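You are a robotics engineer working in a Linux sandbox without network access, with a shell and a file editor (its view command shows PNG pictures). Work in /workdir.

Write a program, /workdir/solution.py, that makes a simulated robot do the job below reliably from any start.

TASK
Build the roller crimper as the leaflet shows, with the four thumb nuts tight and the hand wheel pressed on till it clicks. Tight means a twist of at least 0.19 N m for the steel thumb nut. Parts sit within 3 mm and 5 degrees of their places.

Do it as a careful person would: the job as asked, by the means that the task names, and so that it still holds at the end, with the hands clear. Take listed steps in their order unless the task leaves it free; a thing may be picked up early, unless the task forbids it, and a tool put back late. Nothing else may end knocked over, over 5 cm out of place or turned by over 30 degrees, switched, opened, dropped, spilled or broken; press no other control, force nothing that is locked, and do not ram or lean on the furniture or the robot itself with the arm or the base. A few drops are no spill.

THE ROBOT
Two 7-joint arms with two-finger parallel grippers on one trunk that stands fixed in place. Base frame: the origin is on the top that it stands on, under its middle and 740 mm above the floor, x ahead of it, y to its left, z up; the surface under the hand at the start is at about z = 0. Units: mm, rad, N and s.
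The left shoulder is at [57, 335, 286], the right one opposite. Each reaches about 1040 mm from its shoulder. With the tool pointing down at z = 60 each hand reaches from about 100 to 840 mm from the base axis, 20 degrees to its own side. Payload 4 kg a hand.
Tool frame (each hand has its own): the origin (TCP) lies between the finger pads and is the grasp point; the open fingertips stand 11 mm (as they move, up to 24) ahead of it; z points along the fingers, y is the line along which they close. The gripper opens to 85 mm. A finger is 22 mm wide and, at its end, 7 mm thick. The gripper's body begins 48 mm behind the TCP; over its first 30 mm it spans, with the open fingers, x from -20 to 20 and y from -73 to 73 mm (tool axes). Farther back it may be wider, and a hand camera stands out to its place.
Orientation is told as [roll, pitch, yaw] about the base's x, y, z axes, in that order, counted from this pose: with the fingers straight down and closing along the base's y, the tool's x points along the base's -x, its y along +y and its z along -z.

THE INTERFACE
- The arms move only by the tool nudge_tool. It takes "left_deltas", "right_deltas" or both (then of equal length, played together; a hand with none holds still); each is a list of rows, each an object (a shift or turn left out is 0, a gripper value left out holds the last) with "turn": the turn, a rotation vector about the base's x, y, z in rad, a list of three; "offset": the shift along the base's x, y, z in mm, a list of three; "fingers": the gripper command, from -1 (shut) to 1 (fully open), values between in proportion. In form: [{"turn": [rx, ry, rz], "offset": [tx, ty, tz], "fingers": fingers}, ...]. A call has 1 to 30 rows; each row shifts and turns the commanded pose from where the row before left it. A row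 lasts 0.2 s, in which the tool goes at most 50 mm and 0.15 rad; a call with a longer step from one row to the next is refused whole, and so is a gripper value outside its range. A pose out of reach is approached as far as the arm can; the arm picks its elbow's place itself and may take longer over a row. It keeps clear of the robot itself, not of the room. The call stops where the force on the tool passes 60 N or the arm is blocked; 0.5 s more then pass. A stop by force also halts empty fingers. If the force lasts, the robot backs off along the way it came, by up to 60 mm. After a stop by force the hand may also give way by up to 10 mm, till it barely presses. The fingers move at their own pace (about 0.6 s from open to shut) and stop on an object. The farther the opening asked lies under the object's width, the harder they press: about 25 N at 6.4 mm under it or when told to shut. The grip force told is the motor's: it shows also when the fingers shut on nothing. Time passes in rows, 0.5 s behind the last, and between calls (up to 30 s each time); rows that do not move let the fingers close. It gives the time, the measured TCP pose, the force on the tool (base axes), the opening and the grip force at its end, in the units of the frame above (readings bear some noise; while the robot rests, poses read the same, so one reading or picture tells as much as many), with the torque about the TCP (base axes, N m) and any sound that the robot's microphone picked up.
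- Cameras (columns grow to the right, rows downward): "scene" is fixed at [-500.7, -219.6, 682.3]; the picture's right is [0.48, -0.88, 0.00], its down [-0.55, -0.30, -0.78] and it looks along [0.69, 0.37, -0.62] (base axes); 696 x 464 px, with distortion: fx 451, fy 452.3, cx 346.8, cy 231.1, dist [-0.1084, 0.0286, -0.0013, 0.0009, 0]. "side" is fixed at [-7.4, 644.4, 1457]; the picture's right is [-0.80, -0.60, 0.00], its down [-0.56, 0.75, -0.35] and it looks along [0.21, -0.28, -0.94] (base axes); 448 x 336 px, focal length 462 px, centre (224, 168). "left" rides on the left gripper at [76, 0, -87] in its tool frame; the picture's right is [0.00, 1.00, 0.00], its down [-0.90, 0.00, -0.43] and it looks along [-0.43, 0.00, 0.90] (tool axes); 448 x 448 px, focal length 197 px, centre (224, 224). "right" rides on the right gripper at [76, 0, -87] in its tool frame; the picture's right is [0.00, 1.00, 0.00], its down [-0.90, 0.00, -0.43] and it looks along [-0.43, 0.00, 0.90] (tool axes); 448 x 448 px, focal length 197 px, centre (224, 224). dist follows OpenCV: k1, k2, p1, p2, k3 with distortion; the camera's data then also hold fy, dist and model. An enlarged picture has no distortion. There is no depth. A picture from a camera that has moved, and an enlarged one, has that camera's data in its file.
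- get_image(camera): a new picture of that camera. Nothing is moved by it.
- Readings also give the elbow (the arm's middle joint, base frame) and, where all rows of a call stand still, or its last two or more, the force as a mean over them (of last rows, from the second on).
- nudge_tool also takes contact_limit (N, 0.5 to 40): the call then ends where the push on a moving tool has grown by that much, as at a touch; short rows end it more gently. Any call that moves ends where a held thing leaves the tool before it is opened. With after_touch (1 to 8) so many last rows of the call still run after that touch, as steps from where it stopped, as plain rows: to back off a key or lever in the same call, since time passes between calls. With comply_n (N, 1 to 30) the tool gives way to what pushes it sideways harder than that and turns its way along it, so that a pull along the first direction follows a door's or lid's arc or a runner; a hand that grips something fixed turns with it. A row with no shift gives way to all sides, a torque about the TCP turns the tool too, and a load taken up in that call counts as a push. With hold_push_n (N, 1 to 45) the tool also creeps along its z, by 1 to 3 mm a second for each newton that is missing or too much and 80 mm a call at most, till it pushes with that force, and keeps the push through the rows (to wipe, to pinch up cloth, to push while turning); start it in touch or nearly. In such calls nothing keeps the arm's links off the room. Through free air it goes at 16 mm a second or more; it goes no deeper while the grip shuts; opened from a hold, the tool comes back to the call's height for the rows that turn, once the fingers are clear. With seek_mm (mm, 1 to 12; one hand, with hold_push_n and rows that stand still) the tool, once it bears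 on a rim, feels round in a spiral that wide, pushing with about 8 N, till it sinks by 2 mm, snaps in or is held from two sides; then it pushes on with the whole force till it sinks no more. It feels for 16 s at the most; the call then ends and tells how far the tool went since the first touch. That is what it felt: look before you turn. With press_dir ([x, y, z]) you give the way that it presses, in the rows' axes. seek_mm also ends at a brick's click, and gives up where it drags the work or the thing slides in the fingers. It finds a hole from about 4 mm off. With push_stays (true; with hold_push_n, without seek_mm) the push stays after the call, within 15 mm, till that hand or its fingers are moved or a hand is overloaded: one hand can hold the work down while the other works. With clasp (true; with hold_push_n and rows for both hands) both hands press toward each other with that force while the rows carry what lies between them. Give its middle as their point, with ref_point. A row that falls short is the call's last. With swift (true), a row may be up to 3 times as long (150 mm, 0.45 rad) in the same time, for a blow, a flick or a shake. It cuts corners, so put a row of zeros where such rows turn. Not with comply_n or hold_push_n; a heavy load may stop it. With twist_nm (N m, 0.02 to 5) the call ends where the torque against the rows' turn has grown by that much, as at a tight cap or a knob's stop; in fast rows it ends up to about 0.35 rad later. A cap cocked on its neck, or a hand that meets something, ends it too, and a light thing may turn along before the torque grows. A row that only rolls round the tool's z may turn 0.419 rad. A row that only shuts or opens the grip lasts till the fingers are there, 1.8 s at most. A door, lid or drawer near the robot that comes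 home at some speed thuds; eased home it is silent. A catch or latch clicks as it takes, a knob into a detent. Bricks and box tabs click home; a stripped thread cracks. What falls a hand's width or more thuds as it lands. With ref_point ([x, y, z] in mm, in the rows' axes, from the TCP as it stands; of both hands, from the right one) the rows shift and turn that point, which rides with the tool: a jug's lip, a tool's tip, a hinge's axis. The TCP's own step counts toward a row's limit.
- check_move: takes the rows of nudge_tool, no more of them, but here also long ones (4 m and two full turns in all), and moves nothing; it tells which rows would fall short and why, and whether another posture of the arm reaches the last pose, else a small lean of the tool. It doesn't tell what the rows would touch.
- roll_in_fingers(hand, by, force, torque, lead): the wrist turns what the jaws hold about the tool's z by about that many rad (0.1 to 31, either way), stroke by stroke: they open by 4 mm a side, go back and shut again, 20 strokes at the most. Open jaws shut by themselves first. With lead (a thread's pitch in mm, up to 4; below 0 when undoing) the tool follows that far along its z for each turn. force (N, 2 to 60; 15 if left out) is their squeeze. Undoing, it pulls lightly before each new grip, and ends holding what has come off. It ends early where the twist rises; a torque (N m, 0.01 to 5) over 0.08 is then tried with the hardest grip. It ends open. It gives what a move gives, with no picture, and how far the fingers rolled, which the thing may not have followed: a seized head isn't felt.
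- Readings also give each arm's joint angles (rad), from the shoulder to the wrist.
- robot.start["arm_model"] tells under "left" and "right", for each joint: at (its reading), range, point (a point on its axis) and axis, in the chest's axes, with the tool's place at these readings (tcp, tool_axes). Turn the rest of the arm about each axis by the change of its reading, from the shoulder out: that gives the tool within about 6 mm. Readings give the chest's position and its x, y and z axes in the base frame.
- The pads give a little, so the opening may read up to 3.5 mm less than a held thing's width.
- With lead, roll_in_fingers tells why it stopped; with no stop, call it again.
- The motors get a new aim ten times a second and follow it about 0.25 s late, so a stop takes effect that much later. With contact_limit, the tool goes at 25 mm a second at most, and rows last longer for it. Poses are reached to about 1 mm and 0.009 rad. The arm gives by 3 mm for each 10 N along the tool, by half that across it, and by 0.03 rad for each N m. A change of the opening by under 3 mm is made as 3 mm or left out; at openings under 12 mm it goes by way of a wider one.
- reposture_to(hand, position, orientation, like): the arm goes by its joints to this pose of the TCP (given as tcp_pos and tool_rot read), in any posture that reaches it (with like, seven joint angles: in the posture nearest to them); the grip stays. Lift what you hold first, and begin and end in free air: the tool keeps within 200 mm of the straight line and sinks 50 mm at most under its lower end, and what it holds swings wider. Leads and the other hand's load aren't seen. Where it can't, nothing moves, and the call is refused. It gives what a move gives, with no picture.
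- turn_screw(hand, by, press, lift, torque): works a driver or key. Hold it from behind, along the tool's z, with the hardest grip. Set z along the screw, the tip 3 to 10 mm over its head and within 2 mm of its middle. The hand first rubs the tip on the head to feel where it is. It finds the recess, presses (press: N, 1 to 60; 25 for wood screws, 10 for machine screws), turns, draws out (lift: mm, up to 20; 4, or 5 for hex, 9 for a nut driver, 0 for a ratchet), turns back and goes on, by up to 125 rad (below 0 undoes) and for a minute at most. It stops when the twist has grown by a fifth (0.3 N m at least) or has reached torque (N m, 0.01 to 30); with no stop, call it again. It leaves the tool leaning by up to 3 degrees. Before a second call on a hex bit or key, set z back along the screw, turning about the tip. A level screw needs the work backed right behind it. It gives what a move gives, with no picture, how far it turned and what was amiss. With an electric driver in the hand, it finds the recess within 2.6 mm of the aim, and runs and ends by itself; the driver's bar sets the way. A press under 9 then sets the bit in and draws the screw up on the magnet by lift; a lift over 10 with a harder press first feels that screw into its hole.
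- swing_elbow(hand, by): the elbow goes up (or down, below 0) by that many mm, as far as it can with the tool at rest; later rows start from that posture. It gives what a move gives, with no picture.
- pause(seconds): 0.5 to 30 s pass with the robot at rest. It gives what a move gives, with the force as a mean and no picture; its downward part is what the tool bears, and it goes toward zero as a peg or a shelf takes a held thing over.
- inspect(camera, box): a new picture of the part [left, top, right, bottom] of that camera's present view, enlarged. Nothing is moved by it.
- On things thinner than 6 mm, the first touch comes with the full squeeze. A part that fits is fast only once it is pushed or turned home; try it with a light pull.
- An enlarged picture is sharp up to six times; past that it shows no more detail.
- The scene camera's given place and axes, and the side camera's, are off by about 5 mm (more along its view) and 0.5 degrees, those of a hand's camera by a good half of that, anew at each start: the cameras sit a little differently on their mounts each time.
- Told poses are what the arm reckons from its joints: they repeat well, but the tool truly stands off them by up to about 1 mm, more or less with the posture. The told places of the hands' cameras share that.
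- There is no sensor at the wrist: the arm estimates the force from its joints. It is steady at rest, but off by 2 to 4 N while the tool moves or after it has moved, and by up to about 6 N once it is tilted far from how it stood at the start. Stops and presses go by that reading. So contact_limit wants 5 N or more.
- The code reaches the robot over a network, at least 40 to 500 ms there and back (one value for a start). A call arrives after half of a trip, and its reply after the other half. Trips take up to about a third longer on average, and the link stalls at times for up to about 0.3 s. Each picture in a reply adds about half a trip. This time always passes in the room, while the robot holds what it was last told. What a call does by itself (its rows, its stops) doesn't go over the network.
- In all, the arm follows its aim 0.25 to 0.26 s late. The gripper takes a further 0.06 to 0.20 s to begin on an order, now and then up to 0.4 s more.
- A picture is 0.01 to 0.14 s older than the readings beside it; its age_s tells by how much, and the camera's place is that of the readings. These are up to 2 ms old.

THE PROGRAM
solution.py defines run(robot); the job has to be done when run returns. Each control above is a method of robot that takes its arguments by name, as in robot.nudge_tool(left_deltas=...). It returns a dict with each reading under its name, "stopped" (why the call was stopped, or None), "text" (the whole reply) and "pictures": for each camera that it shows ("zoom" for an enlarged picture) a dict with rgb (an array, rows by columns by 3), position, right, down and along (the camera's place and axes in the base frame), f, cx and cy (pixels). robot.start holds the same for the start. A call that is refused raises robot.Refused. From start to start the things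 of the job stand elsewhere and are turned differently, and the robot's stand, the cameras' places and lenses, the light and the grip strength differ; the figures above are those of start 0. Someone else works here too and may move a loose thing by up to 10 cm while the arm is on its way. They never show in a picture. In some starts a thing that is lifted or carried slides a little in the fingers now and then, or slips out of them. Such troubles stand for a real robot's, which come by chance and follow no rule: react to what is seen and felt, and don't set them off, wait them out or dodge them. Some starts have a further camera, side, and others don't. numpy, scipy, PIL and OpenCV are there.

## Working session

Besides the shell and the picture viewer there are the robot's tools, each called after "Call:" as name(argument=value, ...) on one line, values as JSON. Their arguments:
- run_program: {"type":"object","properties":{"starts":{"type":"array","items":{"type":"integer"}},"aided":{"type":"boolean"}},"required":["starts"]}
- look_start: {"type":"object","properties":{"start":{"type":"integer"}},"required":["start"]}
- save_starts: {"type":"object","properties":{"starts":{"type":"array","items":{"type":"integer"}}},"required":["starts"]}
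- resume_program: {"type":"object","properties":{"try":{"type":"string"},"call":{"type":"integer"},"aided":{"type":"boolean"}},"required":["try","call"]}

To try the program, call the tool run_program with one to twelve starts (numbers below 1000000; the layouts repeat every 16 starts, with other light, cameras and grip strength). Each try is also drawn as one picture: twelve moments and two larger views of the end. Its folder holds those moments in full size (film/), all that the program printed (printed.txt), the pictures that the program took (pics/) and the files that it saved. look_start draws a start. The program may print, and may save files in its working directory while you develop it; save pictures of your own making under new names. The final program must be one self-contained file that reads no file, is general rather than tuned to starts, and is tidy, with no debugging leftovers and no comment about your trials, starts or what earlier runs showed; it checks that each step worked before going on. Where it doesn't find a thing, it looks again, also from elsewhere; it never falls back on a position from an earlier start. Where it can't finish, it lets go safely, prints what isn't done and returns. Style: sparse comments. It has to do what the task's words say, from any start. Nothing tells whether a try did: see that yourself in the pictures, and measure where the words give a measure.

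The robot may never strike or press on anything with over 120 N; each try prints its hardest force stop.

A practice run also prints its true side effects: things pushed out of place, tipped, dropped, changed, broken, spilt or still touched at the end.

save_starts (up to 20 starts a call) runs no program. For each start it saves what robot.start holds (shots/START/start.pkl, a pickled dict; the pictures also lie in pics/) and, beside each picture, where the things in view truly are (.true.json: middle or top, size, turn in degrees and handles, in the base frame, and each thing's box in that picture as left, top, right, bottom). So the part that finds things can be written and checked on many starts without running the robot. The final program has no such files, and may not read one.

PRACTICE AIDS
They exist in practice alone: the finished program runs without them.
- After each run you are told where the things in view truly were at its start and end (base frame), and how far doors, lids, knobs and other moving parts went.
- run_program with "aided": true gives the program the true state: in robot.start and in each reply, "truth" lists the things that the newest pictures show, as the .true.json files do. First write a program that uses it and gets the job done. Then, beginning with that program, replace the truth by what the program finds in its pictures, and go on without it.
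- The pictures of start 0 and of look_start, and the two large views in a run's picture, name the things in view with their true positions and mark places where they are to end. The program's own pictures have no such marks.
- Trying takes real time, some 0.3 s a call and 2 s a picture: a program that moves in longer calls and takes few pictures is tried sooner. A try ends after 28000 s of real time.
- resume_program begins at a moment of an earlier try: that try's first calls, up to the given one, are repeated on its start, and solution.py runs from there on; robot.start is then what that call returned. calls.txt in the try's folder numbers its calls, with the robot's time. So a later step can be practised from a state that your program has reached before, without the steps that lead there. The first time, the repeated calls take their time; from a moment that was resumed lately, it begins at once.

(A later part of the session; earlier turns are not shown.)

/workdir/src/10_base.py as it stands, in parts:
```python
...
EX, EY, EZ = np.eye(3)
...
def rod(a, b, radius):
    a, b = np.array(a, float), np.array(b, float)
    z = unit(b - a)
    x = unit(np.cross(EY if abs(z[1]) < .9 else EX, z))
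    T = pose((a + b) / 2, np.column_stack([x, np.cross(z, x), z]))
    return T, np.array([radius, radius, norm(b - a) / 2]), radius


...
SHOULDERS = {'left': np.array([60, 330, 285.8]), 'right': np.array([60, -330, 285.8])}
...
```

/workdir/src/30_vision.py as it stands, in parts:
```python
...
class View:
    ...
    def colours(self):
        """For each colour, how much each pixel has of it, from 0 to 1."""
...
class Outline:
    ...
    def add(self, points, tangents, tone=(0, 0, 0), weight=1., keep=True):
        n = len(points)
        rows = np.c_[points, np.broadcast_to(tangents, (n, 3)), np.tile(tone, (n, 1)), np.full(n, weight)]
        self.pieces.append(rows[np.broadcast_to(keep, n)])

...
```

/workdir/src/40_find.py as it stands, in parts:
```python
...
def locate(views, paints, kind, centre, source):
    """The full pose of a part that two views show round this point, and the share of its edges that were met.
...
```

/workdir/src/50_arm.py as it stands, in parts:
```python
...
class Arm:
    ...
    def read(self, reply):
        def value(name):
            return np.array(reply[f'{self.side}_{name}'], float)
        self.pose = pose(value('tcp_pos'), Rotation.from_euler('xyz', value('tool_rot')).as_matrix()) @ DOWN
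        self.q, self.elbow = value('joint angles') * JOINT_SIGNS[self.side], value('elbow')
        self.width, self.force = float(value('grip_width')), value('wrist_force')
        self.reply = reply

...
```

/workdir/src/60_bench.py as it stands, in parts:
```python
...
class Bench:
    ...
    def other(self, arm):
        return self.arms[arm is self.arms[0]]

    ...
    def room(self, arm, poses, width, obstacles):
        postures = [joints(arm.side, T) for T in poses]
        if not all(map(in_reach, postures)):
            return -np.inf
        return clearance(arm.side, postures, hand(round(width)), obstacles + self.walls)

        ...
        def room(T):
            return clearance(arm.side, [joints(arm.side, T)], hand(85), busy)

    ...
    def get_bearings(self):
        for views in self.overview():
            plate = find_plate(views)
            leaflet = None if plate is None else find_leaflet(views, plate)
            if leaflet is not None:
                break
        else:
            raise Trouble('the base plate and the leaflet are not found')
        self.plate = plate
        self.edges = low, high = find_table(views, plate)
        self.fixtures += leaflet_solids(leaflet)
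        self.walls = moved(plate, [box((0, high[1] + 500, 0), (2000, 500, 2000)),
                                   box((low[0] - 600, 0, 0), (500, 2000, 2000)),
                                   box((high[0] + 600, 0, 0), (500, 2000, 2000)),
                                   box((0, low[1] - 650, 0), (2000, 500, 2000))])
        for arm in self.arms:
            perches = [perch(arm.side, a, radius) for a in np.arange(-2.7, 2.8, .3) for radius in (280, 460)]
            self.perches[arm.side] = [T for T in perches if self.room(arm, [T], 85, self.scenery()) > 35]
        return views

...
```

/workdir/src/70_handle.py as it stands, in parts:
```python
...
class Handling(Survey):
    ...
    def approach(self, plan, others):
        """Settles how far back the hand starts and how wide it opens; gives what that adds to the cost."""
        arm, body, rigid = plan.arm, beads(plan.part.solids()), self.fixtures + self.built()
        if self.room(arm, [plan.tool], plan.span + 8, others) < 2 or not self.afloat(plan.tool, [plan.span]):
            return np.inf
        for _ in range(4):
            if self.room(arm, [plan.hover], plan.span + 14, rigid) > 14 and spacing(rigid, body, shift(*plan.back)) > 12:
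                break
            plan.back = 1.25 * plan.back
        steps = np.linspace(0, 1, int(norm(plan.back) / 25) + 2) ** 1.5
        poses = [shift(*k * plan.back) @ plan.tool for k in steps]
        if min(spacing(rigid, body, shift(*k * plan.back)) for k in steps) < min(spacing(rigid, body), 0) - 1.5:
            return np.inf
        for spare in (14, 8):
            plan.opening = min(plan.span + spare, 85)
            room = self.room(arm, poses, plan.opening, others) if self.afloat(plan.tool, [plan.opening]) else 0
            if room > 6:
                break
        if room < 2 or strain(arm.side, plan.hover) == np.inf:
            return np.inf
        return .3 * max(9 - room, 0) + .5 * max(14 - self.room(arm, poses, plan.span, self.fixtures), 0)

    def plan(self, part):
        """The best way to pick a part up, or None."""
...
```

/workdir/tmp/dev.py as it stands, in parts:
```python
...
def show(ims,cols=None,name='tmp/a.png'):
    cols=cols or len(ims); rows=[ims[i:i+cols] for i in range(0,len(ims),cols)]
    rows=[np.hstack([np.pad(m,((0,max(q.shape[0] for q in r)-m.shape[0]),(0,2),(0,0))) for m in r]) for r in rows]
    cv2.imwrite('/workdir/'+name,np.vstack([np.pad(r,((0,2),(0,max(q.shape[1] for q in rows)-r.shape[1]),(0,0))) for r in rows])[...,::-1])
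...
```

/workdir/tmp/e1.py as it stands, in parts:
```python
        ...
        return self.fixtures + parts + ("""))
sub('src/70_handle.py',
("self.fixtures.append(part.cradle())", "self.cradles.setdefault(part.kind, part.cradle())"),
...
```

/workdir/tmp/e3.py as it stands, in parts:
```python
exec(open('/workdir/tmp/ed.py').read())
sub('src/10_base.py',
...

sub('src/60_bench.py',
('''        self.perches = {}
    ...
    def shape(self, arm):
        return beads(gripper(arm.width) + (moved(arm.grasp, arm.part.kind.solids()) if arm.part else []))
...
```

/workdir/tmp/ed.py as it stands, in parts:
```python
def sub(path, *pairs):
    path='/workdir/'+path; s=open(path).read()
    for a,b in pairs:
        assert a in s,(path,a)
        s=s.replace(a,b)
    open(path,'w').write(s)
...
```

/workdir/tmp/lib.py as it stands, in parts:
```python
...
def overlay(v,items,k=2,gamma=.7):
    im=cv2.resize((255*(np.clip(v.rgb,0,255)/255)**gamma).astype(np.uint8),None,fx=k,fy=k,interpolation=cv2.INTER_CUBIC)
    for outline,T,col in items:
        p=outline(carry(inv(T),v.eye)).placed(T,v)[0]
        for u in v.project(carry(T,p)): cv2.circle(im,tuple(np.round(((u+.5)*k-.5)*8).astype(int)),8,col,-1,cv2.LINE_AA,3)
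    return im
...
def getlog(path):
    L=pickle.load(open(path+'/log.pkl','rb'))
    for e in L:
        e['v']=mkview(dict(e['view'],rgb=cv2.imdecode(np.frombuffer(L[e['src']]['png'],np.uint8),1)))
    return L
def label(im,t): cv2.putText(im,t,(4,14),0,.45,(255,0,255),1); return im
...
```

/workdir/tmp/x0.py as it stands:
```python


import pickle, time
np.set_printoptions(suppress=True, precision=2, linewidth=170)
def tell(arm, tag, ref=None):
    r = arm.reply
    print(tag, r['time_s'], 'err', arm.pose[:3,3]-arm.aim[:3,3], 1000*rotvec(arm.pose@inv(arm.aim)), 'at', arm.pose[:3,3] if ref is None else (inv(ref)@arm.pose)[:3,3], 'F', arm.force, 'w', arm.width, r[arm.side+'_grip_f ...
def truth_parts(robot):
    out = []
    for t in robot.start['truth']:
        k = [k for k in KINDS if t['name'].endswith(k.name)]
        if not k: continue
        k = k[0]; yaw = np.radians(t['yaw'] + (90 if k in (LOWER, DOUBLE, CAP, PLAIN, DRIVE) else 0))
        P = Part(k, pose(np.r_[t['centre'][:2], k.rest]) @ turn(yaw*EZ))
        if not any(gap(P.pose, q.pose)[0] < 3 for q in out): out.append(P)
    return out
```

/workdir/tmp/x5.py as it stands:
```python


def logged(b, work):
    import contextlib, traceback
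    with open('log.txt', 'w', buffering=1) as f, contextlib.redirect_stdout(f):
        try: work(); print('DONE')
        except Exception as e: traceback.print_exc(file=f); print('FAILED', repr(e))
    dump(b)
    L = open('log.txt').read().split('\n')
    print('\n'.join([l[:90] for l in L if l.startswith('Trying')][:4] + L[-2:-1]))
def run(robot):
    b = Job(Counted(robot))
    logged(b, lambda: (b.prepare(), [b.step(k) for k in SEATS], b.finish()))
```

```bash
cd /workdir && python3 - <<'EOF'
exec(open('/workdir/tmp/ed.py').read())
sub('src/70_handle.py', ("        return .3 * max(9 - room, 0) + .5 * max(14 - self.room(arm, poses, plan.span, self.fixtures), 0)",
'''        shoulder = SHOULDERS[self.other(arm).side]
        return .3 * max(9 - room, 0) + .5 * max(14 - self.room(arm, poses, plan.span, self.fixtures), 0) + \\
            .12 * max(70 - self.room(arm, [plan.tool, plan.hover], 40, [rod(shoulder, shoulder + 400 * EZ, 55)]), 0)'''))
sub('src/60_bench.py', ("for radius in (280, 460)]", "for radius in (280, 440, 600)]"))
EOF
V=1 python3 tmp/sim.py 0 4 6 11 7 0 3 2>&1 | cut -c1-260;  ./build.sh tmp/dbg.py tmp/x5.py tmp/quick.py tmp/drop.py
```

```text
4 ok time 13 robot 288 {'other': 41, 'fix': 13} [] relays 0 tilts ['0.2', '0.3', '0.3']
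6 ok time 21 robot 351 {'other': 35, 'fix': 10} [] relays 1 tilts ['0.1', '0.4', '0.1', '0.4', '0.1']
11 ok time 26 robot 313 {'other': 41, 'fix': 9} [] relays 1 tilts ['0.6', '0.1', '0.1', '0.2', '0.2', '0.2', '0.1', '0.2', '0.1', '0.1']
7 ok time 16 robot 325 {'other': 23, 'fix': 14} [] relays 1 tilts ['0.4', '0.1', '0.1', '0.1', '0.1', '0.1', '0.1']
0 ok time 28 robot 368 {'other': 26, 'fix': 13} [] relays 2 tilts ['0.4', '0.2', '0.2', '0.1', '0.4', '0.4', '0.2', '0.8', '0.1']
3 ok time 22 robot 414 {'other': 34, 'fix': 5} [] relays 3 tilts ['0.3', '0.2', '0.1', '0.1', '0.4', '0.4', '0.1', '0.2', '0.3', '0.1', '0.6']
2024 solution.py
```

```bash
cd /workdir && cat > tmp/t10.py <<'EOF'
exec(open('/workdir/tmp/lib.py').read())
L=getlog('runs/025_start12'); seen=set()
for e in L:
    if e['tag']=='fitted' and e['kind'] not in seen:
        seen.add(e['kind']); k=KN[e['kind']]; v=e['v']; t=time.time()
        p=v.colours[k.colour]*v.clear
        T,s=locate([v,v],[p,p],k,e['T'][:3,3]+[3,-3,0],e['T'][:3,3])
        print(k.name,round(s,2),(T[:3,3]-e['T'][:3,3]),T[2,:3],round(time.time()-t,1),flush=True)
EOF
timeout 550 python3 tmp/t10.py
```

```text
lower bearing block 0.93 [-0.83  0.2  -2.37] [0.01 0.   1.  ] 2.2
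plain roller 0.79 [ 0.89 -0.02 -1.77] [-0.01 -0.    1.  ] 2.0
double bearing block 0.98 [-0.06 -0.03 -0.19] [ 0. -0.  1.] 2.6
drive roller 0.77 [ 0.72  0.09 -2.08] [-0.01  0.    1.  ] 3.1
bearing cap 1.0 [-0.28 -0.05 -1.21] [ 0.01 -0.    1.  ] 2.3
spring bush 0.83 [ 0.06 -0.09  0.32] [-0. -0.  1.] 1.6
thumb nut 0.78 [ 0.05 -0.17  0.43] [-0. -0.  1.] 3.2
hand wheel 0.45 [ 0.46 -0.67 -3.68] [-0.44 -0.    0.9 ] 4.2
feed table 1.0 [-0.1   0.09 -0.79] [-0.    0.01  1.  ] 2.6
depth stop 1.0 [-0.43  0.68 -1.49] [ 0.01 -0.03  1.  ] 2.5
```

Call:
run_program(starts=[1,2,4,5,7,9])

```text
start 1: the program ran to its end; ended at 738 s after 336 calls; force stops 0; side effects: none; picture: runs/026_start1/film.png
truly, at the start (base frame, mm): lower bearing block middle [493.0, 192.0, 13.0], turned -171.0 degrees; lower bearing block middle [487.0, -26.0, 13.0], turned -2.0 degrees; plain roller middle [364.0, 346.0, 23.0], turned -86.0 degrees; double bearing block middle [160.0, -135.0, 15.0], turned 165.0 degrees; double bearing block middle [173.0, 96.0, 15.0], turned 105.0 degrees; drive roller middle [432.0, 420.0, 23.0], turned -87.0 degrees; bearing cap middle [95.0, -236.0, 14.0], turned 163.0 degrees; bearing cap middle [412.0, -176.0, 14.0], turned 1.0 degrees; spring bush middle [410.0, -81.0, 8.0], turned 32.0 degrees; spring bush middle [221.0, -267.0, 8.0], turned 122.0 degrees; spring bush middle [491.0, 61.0, 8.0], turned 50.0 degrees; spring bush middle [508.0, -356.0, 8.0], turned 9.0 degrees; feed table middle [349.0, 525.0, 20.0], turned 179.0 degrees; depth stop middle [487.0, 658.0, 26.0], turned 18.0 degrees; steel thumb nut middle [310.0, -255.0, 7.0], turned 159.0 degrees; steel thumb nut middle [432.0, -382.0, 7.0], turned -37.0 degrees
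truly, at the end (base frame, mm): lower bearing block middle [369.0, 28.0, 23.0], turned 90.0 degrees; lower bearing block middle [368.0, 272.0, 23.0], turned 90.0 degrees; plain roller middle [367.0, 381.0, 14.0], turned 89.0 degrees; double bearing block middle [160.0, -135.0, 15.0], turned 165.0 degrees; double bearing block middle [173.0, 96.0, 15.0], turned 105.0 degrees; drive roller middle [432.0, 425.0, 23.0], turned -91.0 degrees; bearing cap middle [95.0, -236.0, 14.0], turned 163.0 degrees; bearing cap middle [412.0, -176.0, 14.0], turned 1.0 degrees; spring bush middle [410.0, -81.0, 8.0], turned 32.0 degrees; spring bush middle [221.0, -267.0, 8.0], turned 122.0 degrees; spring bush middle [491.0, 61.0, 8.0], turned 50.0 degrees; spring bush middle [508.0, -356.0, 8.0], turned 9.0 degrees; feed table middle [349.0, 525.0, 20.0], turned 179.0 degrees; depth stop middle [487.0, 658.0, 26.0], turned 18.0 degrees; steel thumb nut middle [310.0, -255.0, 7.0], turned 159.0 degrees; steel thumb nut middle [432.0, -382.0, 7.0], turned -37.0 degrees
Trying again: let go plain roller lift.
Trying again: the plain roller could not be picked up where it lay.
Trying again: the plain roller could not be picked up where it lay.
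Trying again: the plain roller could not be picked up where it lay.
FAILED Trouble('the plain roller could not be fitted')

start 2: the program ran to its end; ended at 1446 s after 783 calls; force stops 0; side effects: none; picture: runs/026_start2/film.png
truly, at the start (base frame, mm): lower bearing block middle [180.0, -86.0, 13.0], turned -49.0 degrees; lower bearing block middle [494.0, -191.0, 13.0], turned -61.0 degrees; plain roller middle [296.0, 334.0, 23.0], turned -86.0 degrees; double bearing block middle [242.0, -327.0, 15.0], turned 70.0 degrees; double bearing block middle [486.0, -20.0, 15.0], turned -151.0 degrees; drive roller middle [380.0, 420.0, 23.0], turned -87.0 degrees; bearing cap middle [352.0, -284.0, 14.0], turned 62.0 degrees; bearing cap middle [543.0, -265.0, 14.0], turned -32.0 degrees; spring bush middle [437.0, -122.0, 8.0], turned -145.0 degrees; spring bush middle [230.0, 49.0, 8.0], turned 64.0 degrees; spring bush middle [484.0, -134.0, 8.0], turned -153.0 degrees; spring bush middle [196.0, -177.0, 8.0], turned 37.0 degrees; feed table middle [366.0, 491.0, 20.0], turned -1.0 degrees; depth stop middle [383.0, 648.0, 26.0], turned -70.0 degrees; steel thumb nut middle [111.0, -170.0, 7.0], turned 0.0 degrees; steel thumb nut middle [246.0, -103.0, 7.0], turned 30.0 degrees
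truly, at the end (base frame, mm): lower bearing block middle [367.0, 272.0, 23.0], turned 90.0 degrees; lower bearing block middle [368.0, 28.0, 23.0], turned -90.0 degrees; plain roller middle [368.0, 151.0, 35.0], turned 0.0 degrees; double bearing block middle [368.0, 28.0, 51.0], turned 90.0 degrees; double bearing block middle [368.0, 272.0, 51.0], turned 90.0 degrees; drive roller middle [368.0, 141.0, 65.0], turned 180.0 degrees; bearing cap middle [368.0, 272.0, 80.0], turned 90.0 degrees; bearing cap middle [368.0, 28.0, 80.0], turned -90.0 degrees; spring bush middle [437.0, -122.0, 8.0], turned -145.0 degrees; spring bush middle [191.0, -4.0, 7.0], turned 149.0 degrees; spring bush middle [484.0, -134.0, 8.0], turned -153.0 degrees; spring bush middle [196.0, -177.0, 8.0], turned 37.0 degrees; feed table middle [367.0, 519.0, 20.0], turned 2.0 degrees; depth stop middle [383.0, 648.0, 26.0], turned -70.0 degrees; steel thumb nut middle [111.0, -170.0, 7.0], turned 0.0 degrees; steel thumb nut middle [246.0, -103.0, 7.0], turned 30.0 degrees
Trying again: let go plain roller seat.
Trying again: let go double bearing block lift.
Trying again: let go drive roller lift.
Trying again: the drive roller needs a new look.
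FAILED Trouble('the spring bush could not be fitted')

start 4: the program ran to its end; ended at 1752 s after 508 calls; force stops 0; side effects: none; picture: runs/026_start4/film.png
truly, at the start (base frame, mm): lower bearing block middle [132.0, -208.0, 13.0], turned -21.0 degrees; lower bearing block middle [196.0, 63.0, 13.0], turned 57.0 degrees; plain roller middle [377.0, 340.0, 23.0], turned -90.0 degrees; double bearing block middle [548.0, -314.0, 15.0], turned 39.0 degrees; double bearing block middle [582.0, -186.0, 15.0], turned -47.0 degrees; drive roller middle [422.0, 434.0, 23.0], turned -88.0 degrees; bearing cap middle [483.0, -231.0, 14.0], turned -178.0 degrees; bearing cap middle [189.0, -59.0, 14.0], turned 50.0 degrees; spring bush middle [496.0, 106.0, 8.0], turned -47.0 degrees; spring bush middle [345.0, -154.0, 8.0], turned 69.0 degrees; spring bush middle [165.0, -306.0, 8.0], turned -150.0 degrees; spring bush middle [299.0, -96.0, 8.0], turned 161.0 degrees; feed table middle [368.0, 492.0, 20.0], turned 0.0 degrees; depth stop middle [351.0, 598.0, 26.0], turned -18.0 degrees; steel thumb nut middle [376.0, -43.0, 7.0], turned -153.0 degrees; steel thumb nut middle [243.0, -147.0, 7.0], turned 136.0 degrees
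truly, at the end (base frame, mm): lower bearing block middle [368.0, 272.0, 23.0], turned -90.0 degrees; lower bearing block middle [367.0, 27.0, 23.0], turned 90.0 degrees; plain roller middle [368.0, 148.0, 36.0], turned 180.0 degrees; double bearing block middle [368.0, 28.0, 51.0], turned 90.0 degrees; double bearing block middle [336.0, 184.0, 25.0], turned -12.0 degrees; drive roller middle [422.0, 434.0, 23.0], turned -88.0 degrees; bearing cap middle [483.0, -231.0, 14.0], turned -178.0 degrees; bearing cap middle [189.0, -59.0, 14.0], turned 50.0 degrees; spring bush middle [496.0, 106.0, 8.0], turned -47.0 degrees; spring bush middle [345.0, -154.0, 8.0], turned 69.0 degrees; spring bush middle [165.0, -306.0, 8.0], turned -150.0 degrees; spring bush middle [299.0, -96.0, 8.0], turned 161.0 degrees; feed table middle [368.0, 492.0, 20.0], turned 0.0 degrees; depth stop middle [351.0, 598.0, 26.0], turned -18.0 degrees; steel thumb nut middle [376.0, -43.0, 7.0], turned -153.0 degrees; steel thumb nut middle [243.0, -147.0, 7.0], turned 136.0 degrees
Trying again: let go lower bearing block plate.
Trying again: the lower bearing block could not be picked up where it lay.
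Trying again: the lower bearing block could not be picked up where it lay.
Trying again: the lower bearing block is out of reach.
FAILED Trouble('the double bearing block could not be fitted')

start 5: the program ran to its end; ended at 2272 s after 967 calls; force stops 0; side effects: none; picture: runs/026_start5/film.png
truly, at the start (base frame, mm): lower bearing block middle [379.0, -390.0, 13.0], turned 11.0 degrees; lower bearing block middle [334.0, -283.0, 13.0], turned 160.0 degrees; plain roller middle [372.0, 334.0, 23.0], turned -93.0 degrees; double bearing block middle [206.0, -332.0, 15.0], turned -83.0 degrees; double bearing block middle [514.0, -276.0, 15.0], turned 68.0 degrees; drive roller middle [364.0, 437.0, 23.0], turned -91.0 degrees; bearing cap middle [212.0, -92.0, 14.0], turned -96.0 degrees; bearing cap middle [637.0, -128.0, 14.0], turned -29.0 degrees; spring bush middle [487.0, 93.0, 8.0], turned 14.0 degrees; spring bush middle [426.0, -98.0, 8.0], turned -167.0 degrees; spring bush middle [461.0, -72.0, 8.0], turned 76.0 degrees; spring bush middle [248.0, -226.0, 8.0], turned 108.0 degrees; feed table middle [368.0, 492.0, 20.0], turned 0.0 degrees; depth stop middle [392.0, 624.0, 26.0], turned 114.0 degrees; steel thumb nut middle [240.0, 54.0, 7.0], turned 174.0 degrees; steel thumb nut middle [370.0, -149.0, 7.0], turned 148.0 degrees
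truly, at the end (base frame, mm): lower bearing block middle [368.0, 28.0, 23.0], turned 90.0 degrees; lower bearing block middle [368.0, 272.0, 23.0], turned -90.0 degrees; plain roller middle [368.0, 151.0, 36.0], turned 0.0 degrees; double bearing block middle [367.0, 28.0, 51.0], turned -90.0 degrees; double bearing block middle [367.0, 272.0, 51.0], turned 90.0 degrees; drive roller middle [345.0, 494.0, 14.0], turned 100.0 degrees; bearing cap middle [212.0, -92.0, 14.0], turned -96.0 degrees; bearing cap middle [637.0, -128.0, 14.0], turned -29.0 degrees; spring bush middle [487.0, 93.0, 8.0], turned 14.0 degrees; spring bush middle [426.0, -98.0, 8.0], turned -167.0 degrees; spring bush middle [461.0, -72.0, 8.0], turned 76.0 degrees; spring bush middle [248.0, -226.0, 8.0], turned 108.0 degrees; feed table middle [372.0, 532.0, 20.0], turned 10.0 degrees; depth stop middle [390.0, 636.0, 26.0], turned 117.0 degrees; steel thumb nut middle [240.0, 54.0, 7.0], turned 174.0 degrees; steel thumb nut middle [370.0, -149.0, 7.0], turned 148.0 degrees
Trying again: let go lower bearing block lift.
Trying again: let go plain roller lift.
Trying again: the plain roller is out of reach.
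Trying again: the plain roller is out of reach.
FAILED Trouble('the drive roller could not be fitted')

start 7: the program ran to its end; ended at 528 s after 301 calls; force stops 0; side effects: none; picture: runs/026_start7/film.png
truly, at the start (base frame, mm): lower bearing block middle [219.0, 0.0, 13.0], turned -171.0 degrees; lower bearing block middle [132.0, 245.0, 13.0], turned 138.0 degrees; plain roller middle [309.0, 393.0, 23.0], turned -90.0 degrees; double bearing block middle [440.0, 149.0, 15.0], turned 151.0 degrees; double bearing block middle [4.0, -113.0, 15.0], turned -152.0 degrees; drive roller middle [366.0, 460.0, 23.0], turned -93.0 degrees; bearing cap middle [174.0, -328.0, 14.0], turned -142.0 degrees; bearing cap middle [227.0, -96.0, 14.0], turned -19.0 degrees; spring bush middle [531.0, -59.0, 8.0], turned 161.0 degrees; spring bush middle [434.0, 346.0, 8.0], turned -32.0 degrees; spring bush middle [372.0, -72.0, 8.0], turned 175.0 degrees; spring bush middle [475.0, -80.0, 8.0], turned -10.0 degrees; feed table middle [343.0, 540.0, 20.0], turned -13.0 degrees; depth stop middle [336.0, 650.0, 26.0], turned -148.0 degrees; steel thumb nut middle [438.0, 73.0, 7.0], turned 95.0 degrees; steel thumb nut middle [234.0, -370.0, 7.0], turned 69.0 degrees
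truly, at the end (base frame, mm): lower bearing block middle [178.0, 10.0, 9.0], turned 120.0 degrees; lower bearing block middle [132.0, 245.0, 13.0], turned 138.0 degrees; plain roller middle [309.0, 393.0, 23.0], turned -90.0 degrees; double bearing block middle [440.0, 149.0, 15.0], turned 151.0 degrees; double bearing block middle [4.0, -113.0, 15.0], turned -152.0 degrees; drive roller middle [366.0, 460.0, 23.0], turned -93.0 degrees; bearing cap middle [174.0, -328.0, 14.0], turned -142.0 degrees; bearing cap middle [227.0, -96.0, 14.0], turned -19.0 degrees; spring bush middle [531.0, -59.0, 8.0], turned 161.0 degrees; spring bush middle [434.0, 346.0, 8.0], turned -32.0 degrees; spring bush middle [372.0, -72.0, 8.0], turned 175.0 degrees; spring bush middle [475.0, -80.0, 8.0], turned -10.0 degrees; feed table middle [343.0, 540.0, 20.0], turned -13.0 degrees; depth stop middle [336.0, 650.0, 26.0], turned -148.0 degrees; steel thumb nut middle [438.0, 73.0, 7.0], turned 95.0 degrees; steel thumb nut middle [234.0, -370.0, 7.0], turned 69.0 degrees
Trying again: let go lower bearing block plate.
FAILED Trouble('the lower bearing block could not be fitted')

start 9: the program ran to its end; ended at 1540 s after 852 calls; force stops 0; side effects: none; picture: runs/026_start9/film.png
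truly, at the start (base frame, mm): lower bearing block middle [297.0, -382.0, 13.0], turned -154.0 degrees; lower bearing block middle [445.0, -266.0, 13.0], turned -140.0 degrees; plain roller middle [288.0, 351.0, 23.0], turned -94.0 degrees; double bearing block middle [219.0, 12.0, 15.0], turned -104.0 degrees; double bearing block middle [484.0, 77.0, 15.0], turned 164.0 degrees; drive roller middle [388.0, 421.0, 23.0], turned -90.0 degrees; bearing cap middle [192.0, -219.0, 14.0], turned -8.0 degrees; bearing cap middle [313.0, -169.0, 14.0], turned 117.0 degrees; spring bush middle [341.0, -100.0, 8.0], turned 47.0 degrees; spring bush middle [291.0, -78.0, 8.0], turned -3.0 degrees; spring bush middle [627.0, -204.0, 8.0], turned -126.0 degrees; spring bush middle [388.0, -344.0, 8.0], turned -166.0 degrees; feed table middle [495.0, 480.0, 20.0], turned -4.0 degrees; depth stop middle [522.0, 601.0, 26.0], turned 6.0 degrees; steel thumb nut middle [164.0, -322.0, 7.0], turned 81.0 degrees; steel thumb nut middle [336.0, -39.0, 7.0], turned 159.0 degrees
truly, at the end (base frame, mm): lower bearing block middle [369.0, 272.0, 23.0], turned -90.0 degrees; lower bearing block middle [369.0, 29.0, 23.0], turned -90.0 degrees; plain roller middle [369.0, 151.0, 35.0], turned 180.0 degrees; double bearing block middle [368.0, 273.0, 51.0], turned -90.0 degrees; double bearing block middle [368.0, 29.0, 51.0], turned 90.0 degrees; drive roller middle [368.0, 143.0, 65.0], turned -180.0 degrees; bearing cap middle [368.0, 273.0, 80.0], turned 90.0 degrees; bearing cap middle [368.0, 28.0, 80.0], turned 90.0 degrees; spring bush middle [393.0, 28.0, 102.0], turned 58.0 degrees; spring bush middle [393.0, 273.0, 102.0], turned 51.0 degrees; spring bush middle [343.0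, 272.0, 102.0], turned -117.0 degrees; spring bush middle [343.0, 28.0, 102.0], turned -114.0 degrees; feed table middle [314.0, 151.0, 30.0], turned 90.0 degrees; depth stop middle [413.0, 150.0, 36.0], turned -90.0 degrees; steel thumb nut middle [393.0, 272.0, 123.0], turned 69.0 degrees; steel thumb nut middle [343.0, 28.0, 123.0], turned 172.0 degrees
Trying again: let go lower bearing block lift.
Trying again: the plain roller slipped out of the fingers.
Trying again: let go plain roller seat.
Trying again: the drive roller slipped out of the fingers.
DONE
```

```bash
cd /workdir; grep -v "STOP" runs/026_start7/log.txt | cut -c1-190 | sed -n 1,70p
```

```text
calibrate left 0.98
calibrate right 0.98
   stock 0 ['feed ', 'drive', 'hand '] 19
   stock 1 ['feed ', 'drive', 'hand '] 19
   stock 2 ['feed ', 'drive'] 19
   stock 3 ['feed ', 'drive'] 19
   stock 4 ['feed ', 'drive'] 19
   stock 5 ['feed ', 'drive'] 19
   stock 6 ['feed ', 'drive'] 19
   stock 7 ['feed ', 'drive'] 19
   stock 8 ['feed ', 'drive'] 19
   stock 9 ['feed ', 'drive'] 19
   stock 10 ['feed ', 'drive'] 19
   stock 11 ['drive'] 19
   stock 12 ['drive'] 19
   stock 13 ['drive'] 19
   stock 14 ['drive'] 19
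   stock 15 ['drive'] 19
## lower bearing block call 54 t 144.5
plan lower bearing block left [221.  -2.  13.] 0.22 0.0 32.0 True [-0. -0. 82.]
   fitted 16 0.93 0.94 [-2.46  1.02 -0.  ]
   shut 157.3 err [ 0.1 -0.  -0.2] [ 7. -4. -2.] z 37.5 F [ 1.1 -1.  -0.2] w 18.0  
HARNESS lets go lower bearing block plate [273.79 326.59 190.95]
Trying again: let go lower bearing block plate.
## lower bearing block call 64 t 166.2
   overview 17 [[190.0, 350.0], [-94.0, -352.0]]
   wide 18 [190.21 349.82  13.  ] 1
   wide 19 [194.03 350.82  18.95] 1
   examine 20 0.92 0.82 [183.78 351.38   8.99] [-0.  1. -0.] 
   examine 21 0.92 0.82 [183.78 351.38   8.99] [-0.  1. -0.] 
plan lower bearing block left [184. 351.   9.] 11.07 0.6 84.0 False [20. 52. 82.]
   fitted 22 0.52 [] [ 0.13  1.23 -0.  ]
   shut 183.4 err [ 0.6 -0.5  0.6] [2. 5. 5.] z 22.8 F [0.1 0.1 3.5] w 70.6  
pass on [178.03  35.25   9.  ] [0. 1. 0.]
   set down 0.3 198.8 err [0. 0. 0.] [-0.  0. -0.] z 23.1 F [ 1.2 -2.   0.6] w 70.6 stopped in row 9 (left hand): the force on the tool changed by as much as was asked; the commanded pose no
## lower bearing block call 84 t 201.4
plan lower bearing block left [178.  35.   9.] 2.72 0.55 84.0 True [ -0. -50.  82.]
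   fitted 23 0.95 [] [-1.17  0.3  -0.  ]
   shut 209.2 err [0.4 0.7 0.1] [-1. -3. -3.] z 21.7 F [ 1.1 -0.7 -0.3] w 69.8  
pass on [177.94  10.25   9.  ] [0. 1. 0.]
   set down 0.1 217.5 err [0. 0. 0.] [0. 0. 0.] z 21.8 F [ 2.1 -1.3  1.7] w 69.8 stopped in row 9 (left hand): the force on the tool changed by as much as was asked; the commanded pose now l
## lower bearing block call 96 t 220.4
plan lower bearing block left [178.  10.   9.] 2.7 0.55 84.0 True [ 25. -44.  82.]
   fitted 24 0.88 [] [-0.45 -0.05 -0.  ]
   shut 230.5 err [0.3 0.2 0.3] [-6.  1. -2.] z 21.9 F [ 1.9 -1.6 -0.1] w 69.8  
pass on [177.94  10.25   9.  ] [0. 1. 0.]
   set down -0.0 238.1 err [0. 0. 0.] [ 0. -0. -0.] z 21.9 F [ 1.9 -0.4  0.8] w 69.8 stopped in row 9 (left hand): the force on the tool changed by as much as was asked; the commanded pose n
## lower bearing block call 109 t 240.9
plan lower bearing block left [178.  10.   9.] 2.7 0.55 84.0 True [ 25. -44.  82.]
   fitted 25 0.83 [] [-1.34 -0.93 -0.  ]
   shut 248.6 err [-0.3  0.1 -0. ] [-3. -4.  1.] z 21.6 F [ 1.2 -2.   0.1] w 69.8  
pass on [177.94  10.25   9.  ] [0. 1. 0.]
   set down 0.2 256.0 err [0. 0. 0.] [ 0. -0. -0.] z 21.8 F [ 1.6 -1.2  0.6] w 69.8 stopped in row 9 (left hand): the force on the tool changed by as much as was asked; the commanded pose no
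## lower bearing block call 121 t 258.9
plan lower bearing block left [178.  10.   9.] 2.7 0.55 84.0 True [ 25. -44.  82.]
   fitted 26 0.85 [] [-1.42 -0.45 -0.  ]
   shut 266.6 err [-0.4 -0.4 -0.6] [-1. -2. -2.] z 21.0 F [ 1.4 -1.2  0.4] w 69.8  
pass on [177.94  10.25   9.  ] [0. 1. 0.]
   set down 0.1 274.1 err [0. 0. 0.] [-0. -0.  0.] z 21.1 F [ 2.7 -1.5  0.3] w 69.8 stopped in row 9 (left hand): the force on the tool changed by as much as was asked; the commanded pose no
## lower bearing block call 133 t 276.7
plan lower bearing block left [178.  10.   9.] 2.7 0.55 84.0 True [ 25. -44.  82.]
   fitted 27 0.85 [] [-1.27 -1.86 -0.  ]
   shut 284.9 err [1.8 0.1 0.9] [-2.  6.  7.] z 22.5 F [ 2.6 -0.7  0.1] w 70.6  
pass on [177.94  10.25   9.  ] [0. 1. 0.]
   set down 0.1 292.5 err [0. 0. 0.] [-0. -0.  0.] z 22.6 F [ 1.6 -1.5  1. ] w 70.6 stopped in row 10 (left hand): the force on the tool changed by as much as was asked; the commanded pose n
## lower bearing block call 145 t 295.1
plan lower bearing block left [178.  10.   9.] 2.7 0.55 84.0 True [ 25. -44.  82.]
   fitted 28 0.86 [] [-0.02 -0.07 -0.  ]
   shut 302.9 err [ 0.  -0.7  0.1] [-3.  1. -4.] z 21.7 F [ 1.5 -1.2  1.1] w 69.8  
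pass on [177.94  10.25   9.  ] [0. 1. 0.]
```

```bash
cd /workdir && grep -A32 "HARNESS" runs/026_start1/log.txt | cut -c1-200
```

```text
HARNESS lets go plain roller lift [364.51 342.89 172.86]
Trying again: let go plain roller lift.
## plain roller call 94 t 217.0
   overview 23 [[413.0, 382.0], [384.0, 262.0], [307.0, 148.0]]
   wide 24 [412.91 382.3   23.3 ] 1
   wide 25 [408.63 379.2   89.19] 1
   examine 26 0.65 0.56 [367.67 366.27  32.96] [-0.23  0.    0.97] askew
   examine 27 0.65 0.56 [367.67 366.27  32.96] [-0.23  0.    0.97] askew
plan plain roller left [368. 366.  33.] 7.02 0.0 44.5 False [ -0.   0. 125.]
   fitted 28 0.52 [] [-0.59  5.55 -0.  ]
   shut 242.8 err [-0.4  0.1 -0. ] [-2.  0. -1.] z 53.5 F [0.9 1.3 1.7] w 0.0  
Trying again: the plain roller could not be picked up where it lay.
## plain roller call 108 t 245.9
   overview 29 [[399.0, 372.0], [309.0, 151.0]]
   wide 30 [399.31 372.3   23.3 ] 1
   wide 31 [399.91 374.55  85.54] 1
   examine 32 0.55 0.51 [378.27 375.51  42.68] [ 0.02 -0.    1.  ] askew
   examine 33 0.55 0.51 [378.27 375.51  42.68] [ 0.02 -0.    1.  ] askew
   overview 34 [[309.0, 151.0], [394.0, 372.0], [369.0, 210.0], [110.0, 752.0]]
   wide 35 [394.   372.35  23.3 ] 1
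   wide 36 [390.15 364.42  51.25] 1
   examine 37 0.64 0.5 [366.87 374.6   31.66] [-0.23  0.    0.97] askew
   examine 38 0.64 0.5 [366.87 374.6   31.66] [-0.23  0.    0.97] askew
plan plain roller left [367. 375.  32.] 10.79 0.1 38.5 False [ 13.   0. 125.]
   fitted 39 0.55 [] [0.14 0.09 0.02]
   shut 291.4 err [0.6 0.9 0.4] [ 2. -4.  1.] z 53.7 F [0.3 0.8 1.4] w 0.0  
Trying again: the plain roller could not be picked up where it lay.
## plain roller call 130 t 294.4
   overview 40 [[404.0, 373.0], [354.0, 246.0], [158.0, 762.0]]
   wide 41 [403.56 372.61  23.3 ] 1
   wide 42 [391.59 372.47  19.62] 1
   examine 43 0.66 0.41 [366.68 373.19  36.98] [0. 0. 1.] askew
   examine 44 0.66 0.41 [366.68 373.19  36.98] [0. 0. 1.] askew
```

```bash
cd /workdir && cat > tmp/v5.py <<'EOF'
# usage: v5.py size run idx...  (examine entries: picture with outline + paint)
exec(open('/workdir/tmp/lib.py').read())
n=int(sys.argv[1]); ims=[]; C={}
for a in sys.argv[3:]:
    r,i=a.split(':'); L=C.setdefault(r,None) or getlog(f'/workdir/runs/{r}'); C[r]=L; e=L[int(i)]
    im=overlay(e['v'],[(KN[e['kind']].outline,e['T'],(0,255,0))] if e['kind'] else [],n/e['v'].size[0],.85)
    if 'paint' in e:
        p=cv2.resize(cv2.imdecode(np.frombuffer(e['paint'],np.uint8),0),im.shape[1::-1])
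        cv2.drawContours(im,cv2.findContours((p>127).astype(np.uint8),cv2.RETR_LIST,cv2.CHAIN_APPROX_NONE)[0],-1,(255,0,255),1)
    ims.append(label(im,f"{a} {e['tag']}"))
show(ims,int(sys.argv[2]))
EOF
python3 tmp/v5.py 420 4 026_start1:{23,24,26,27,32,33,43,44}
```

```text
(no output)
```

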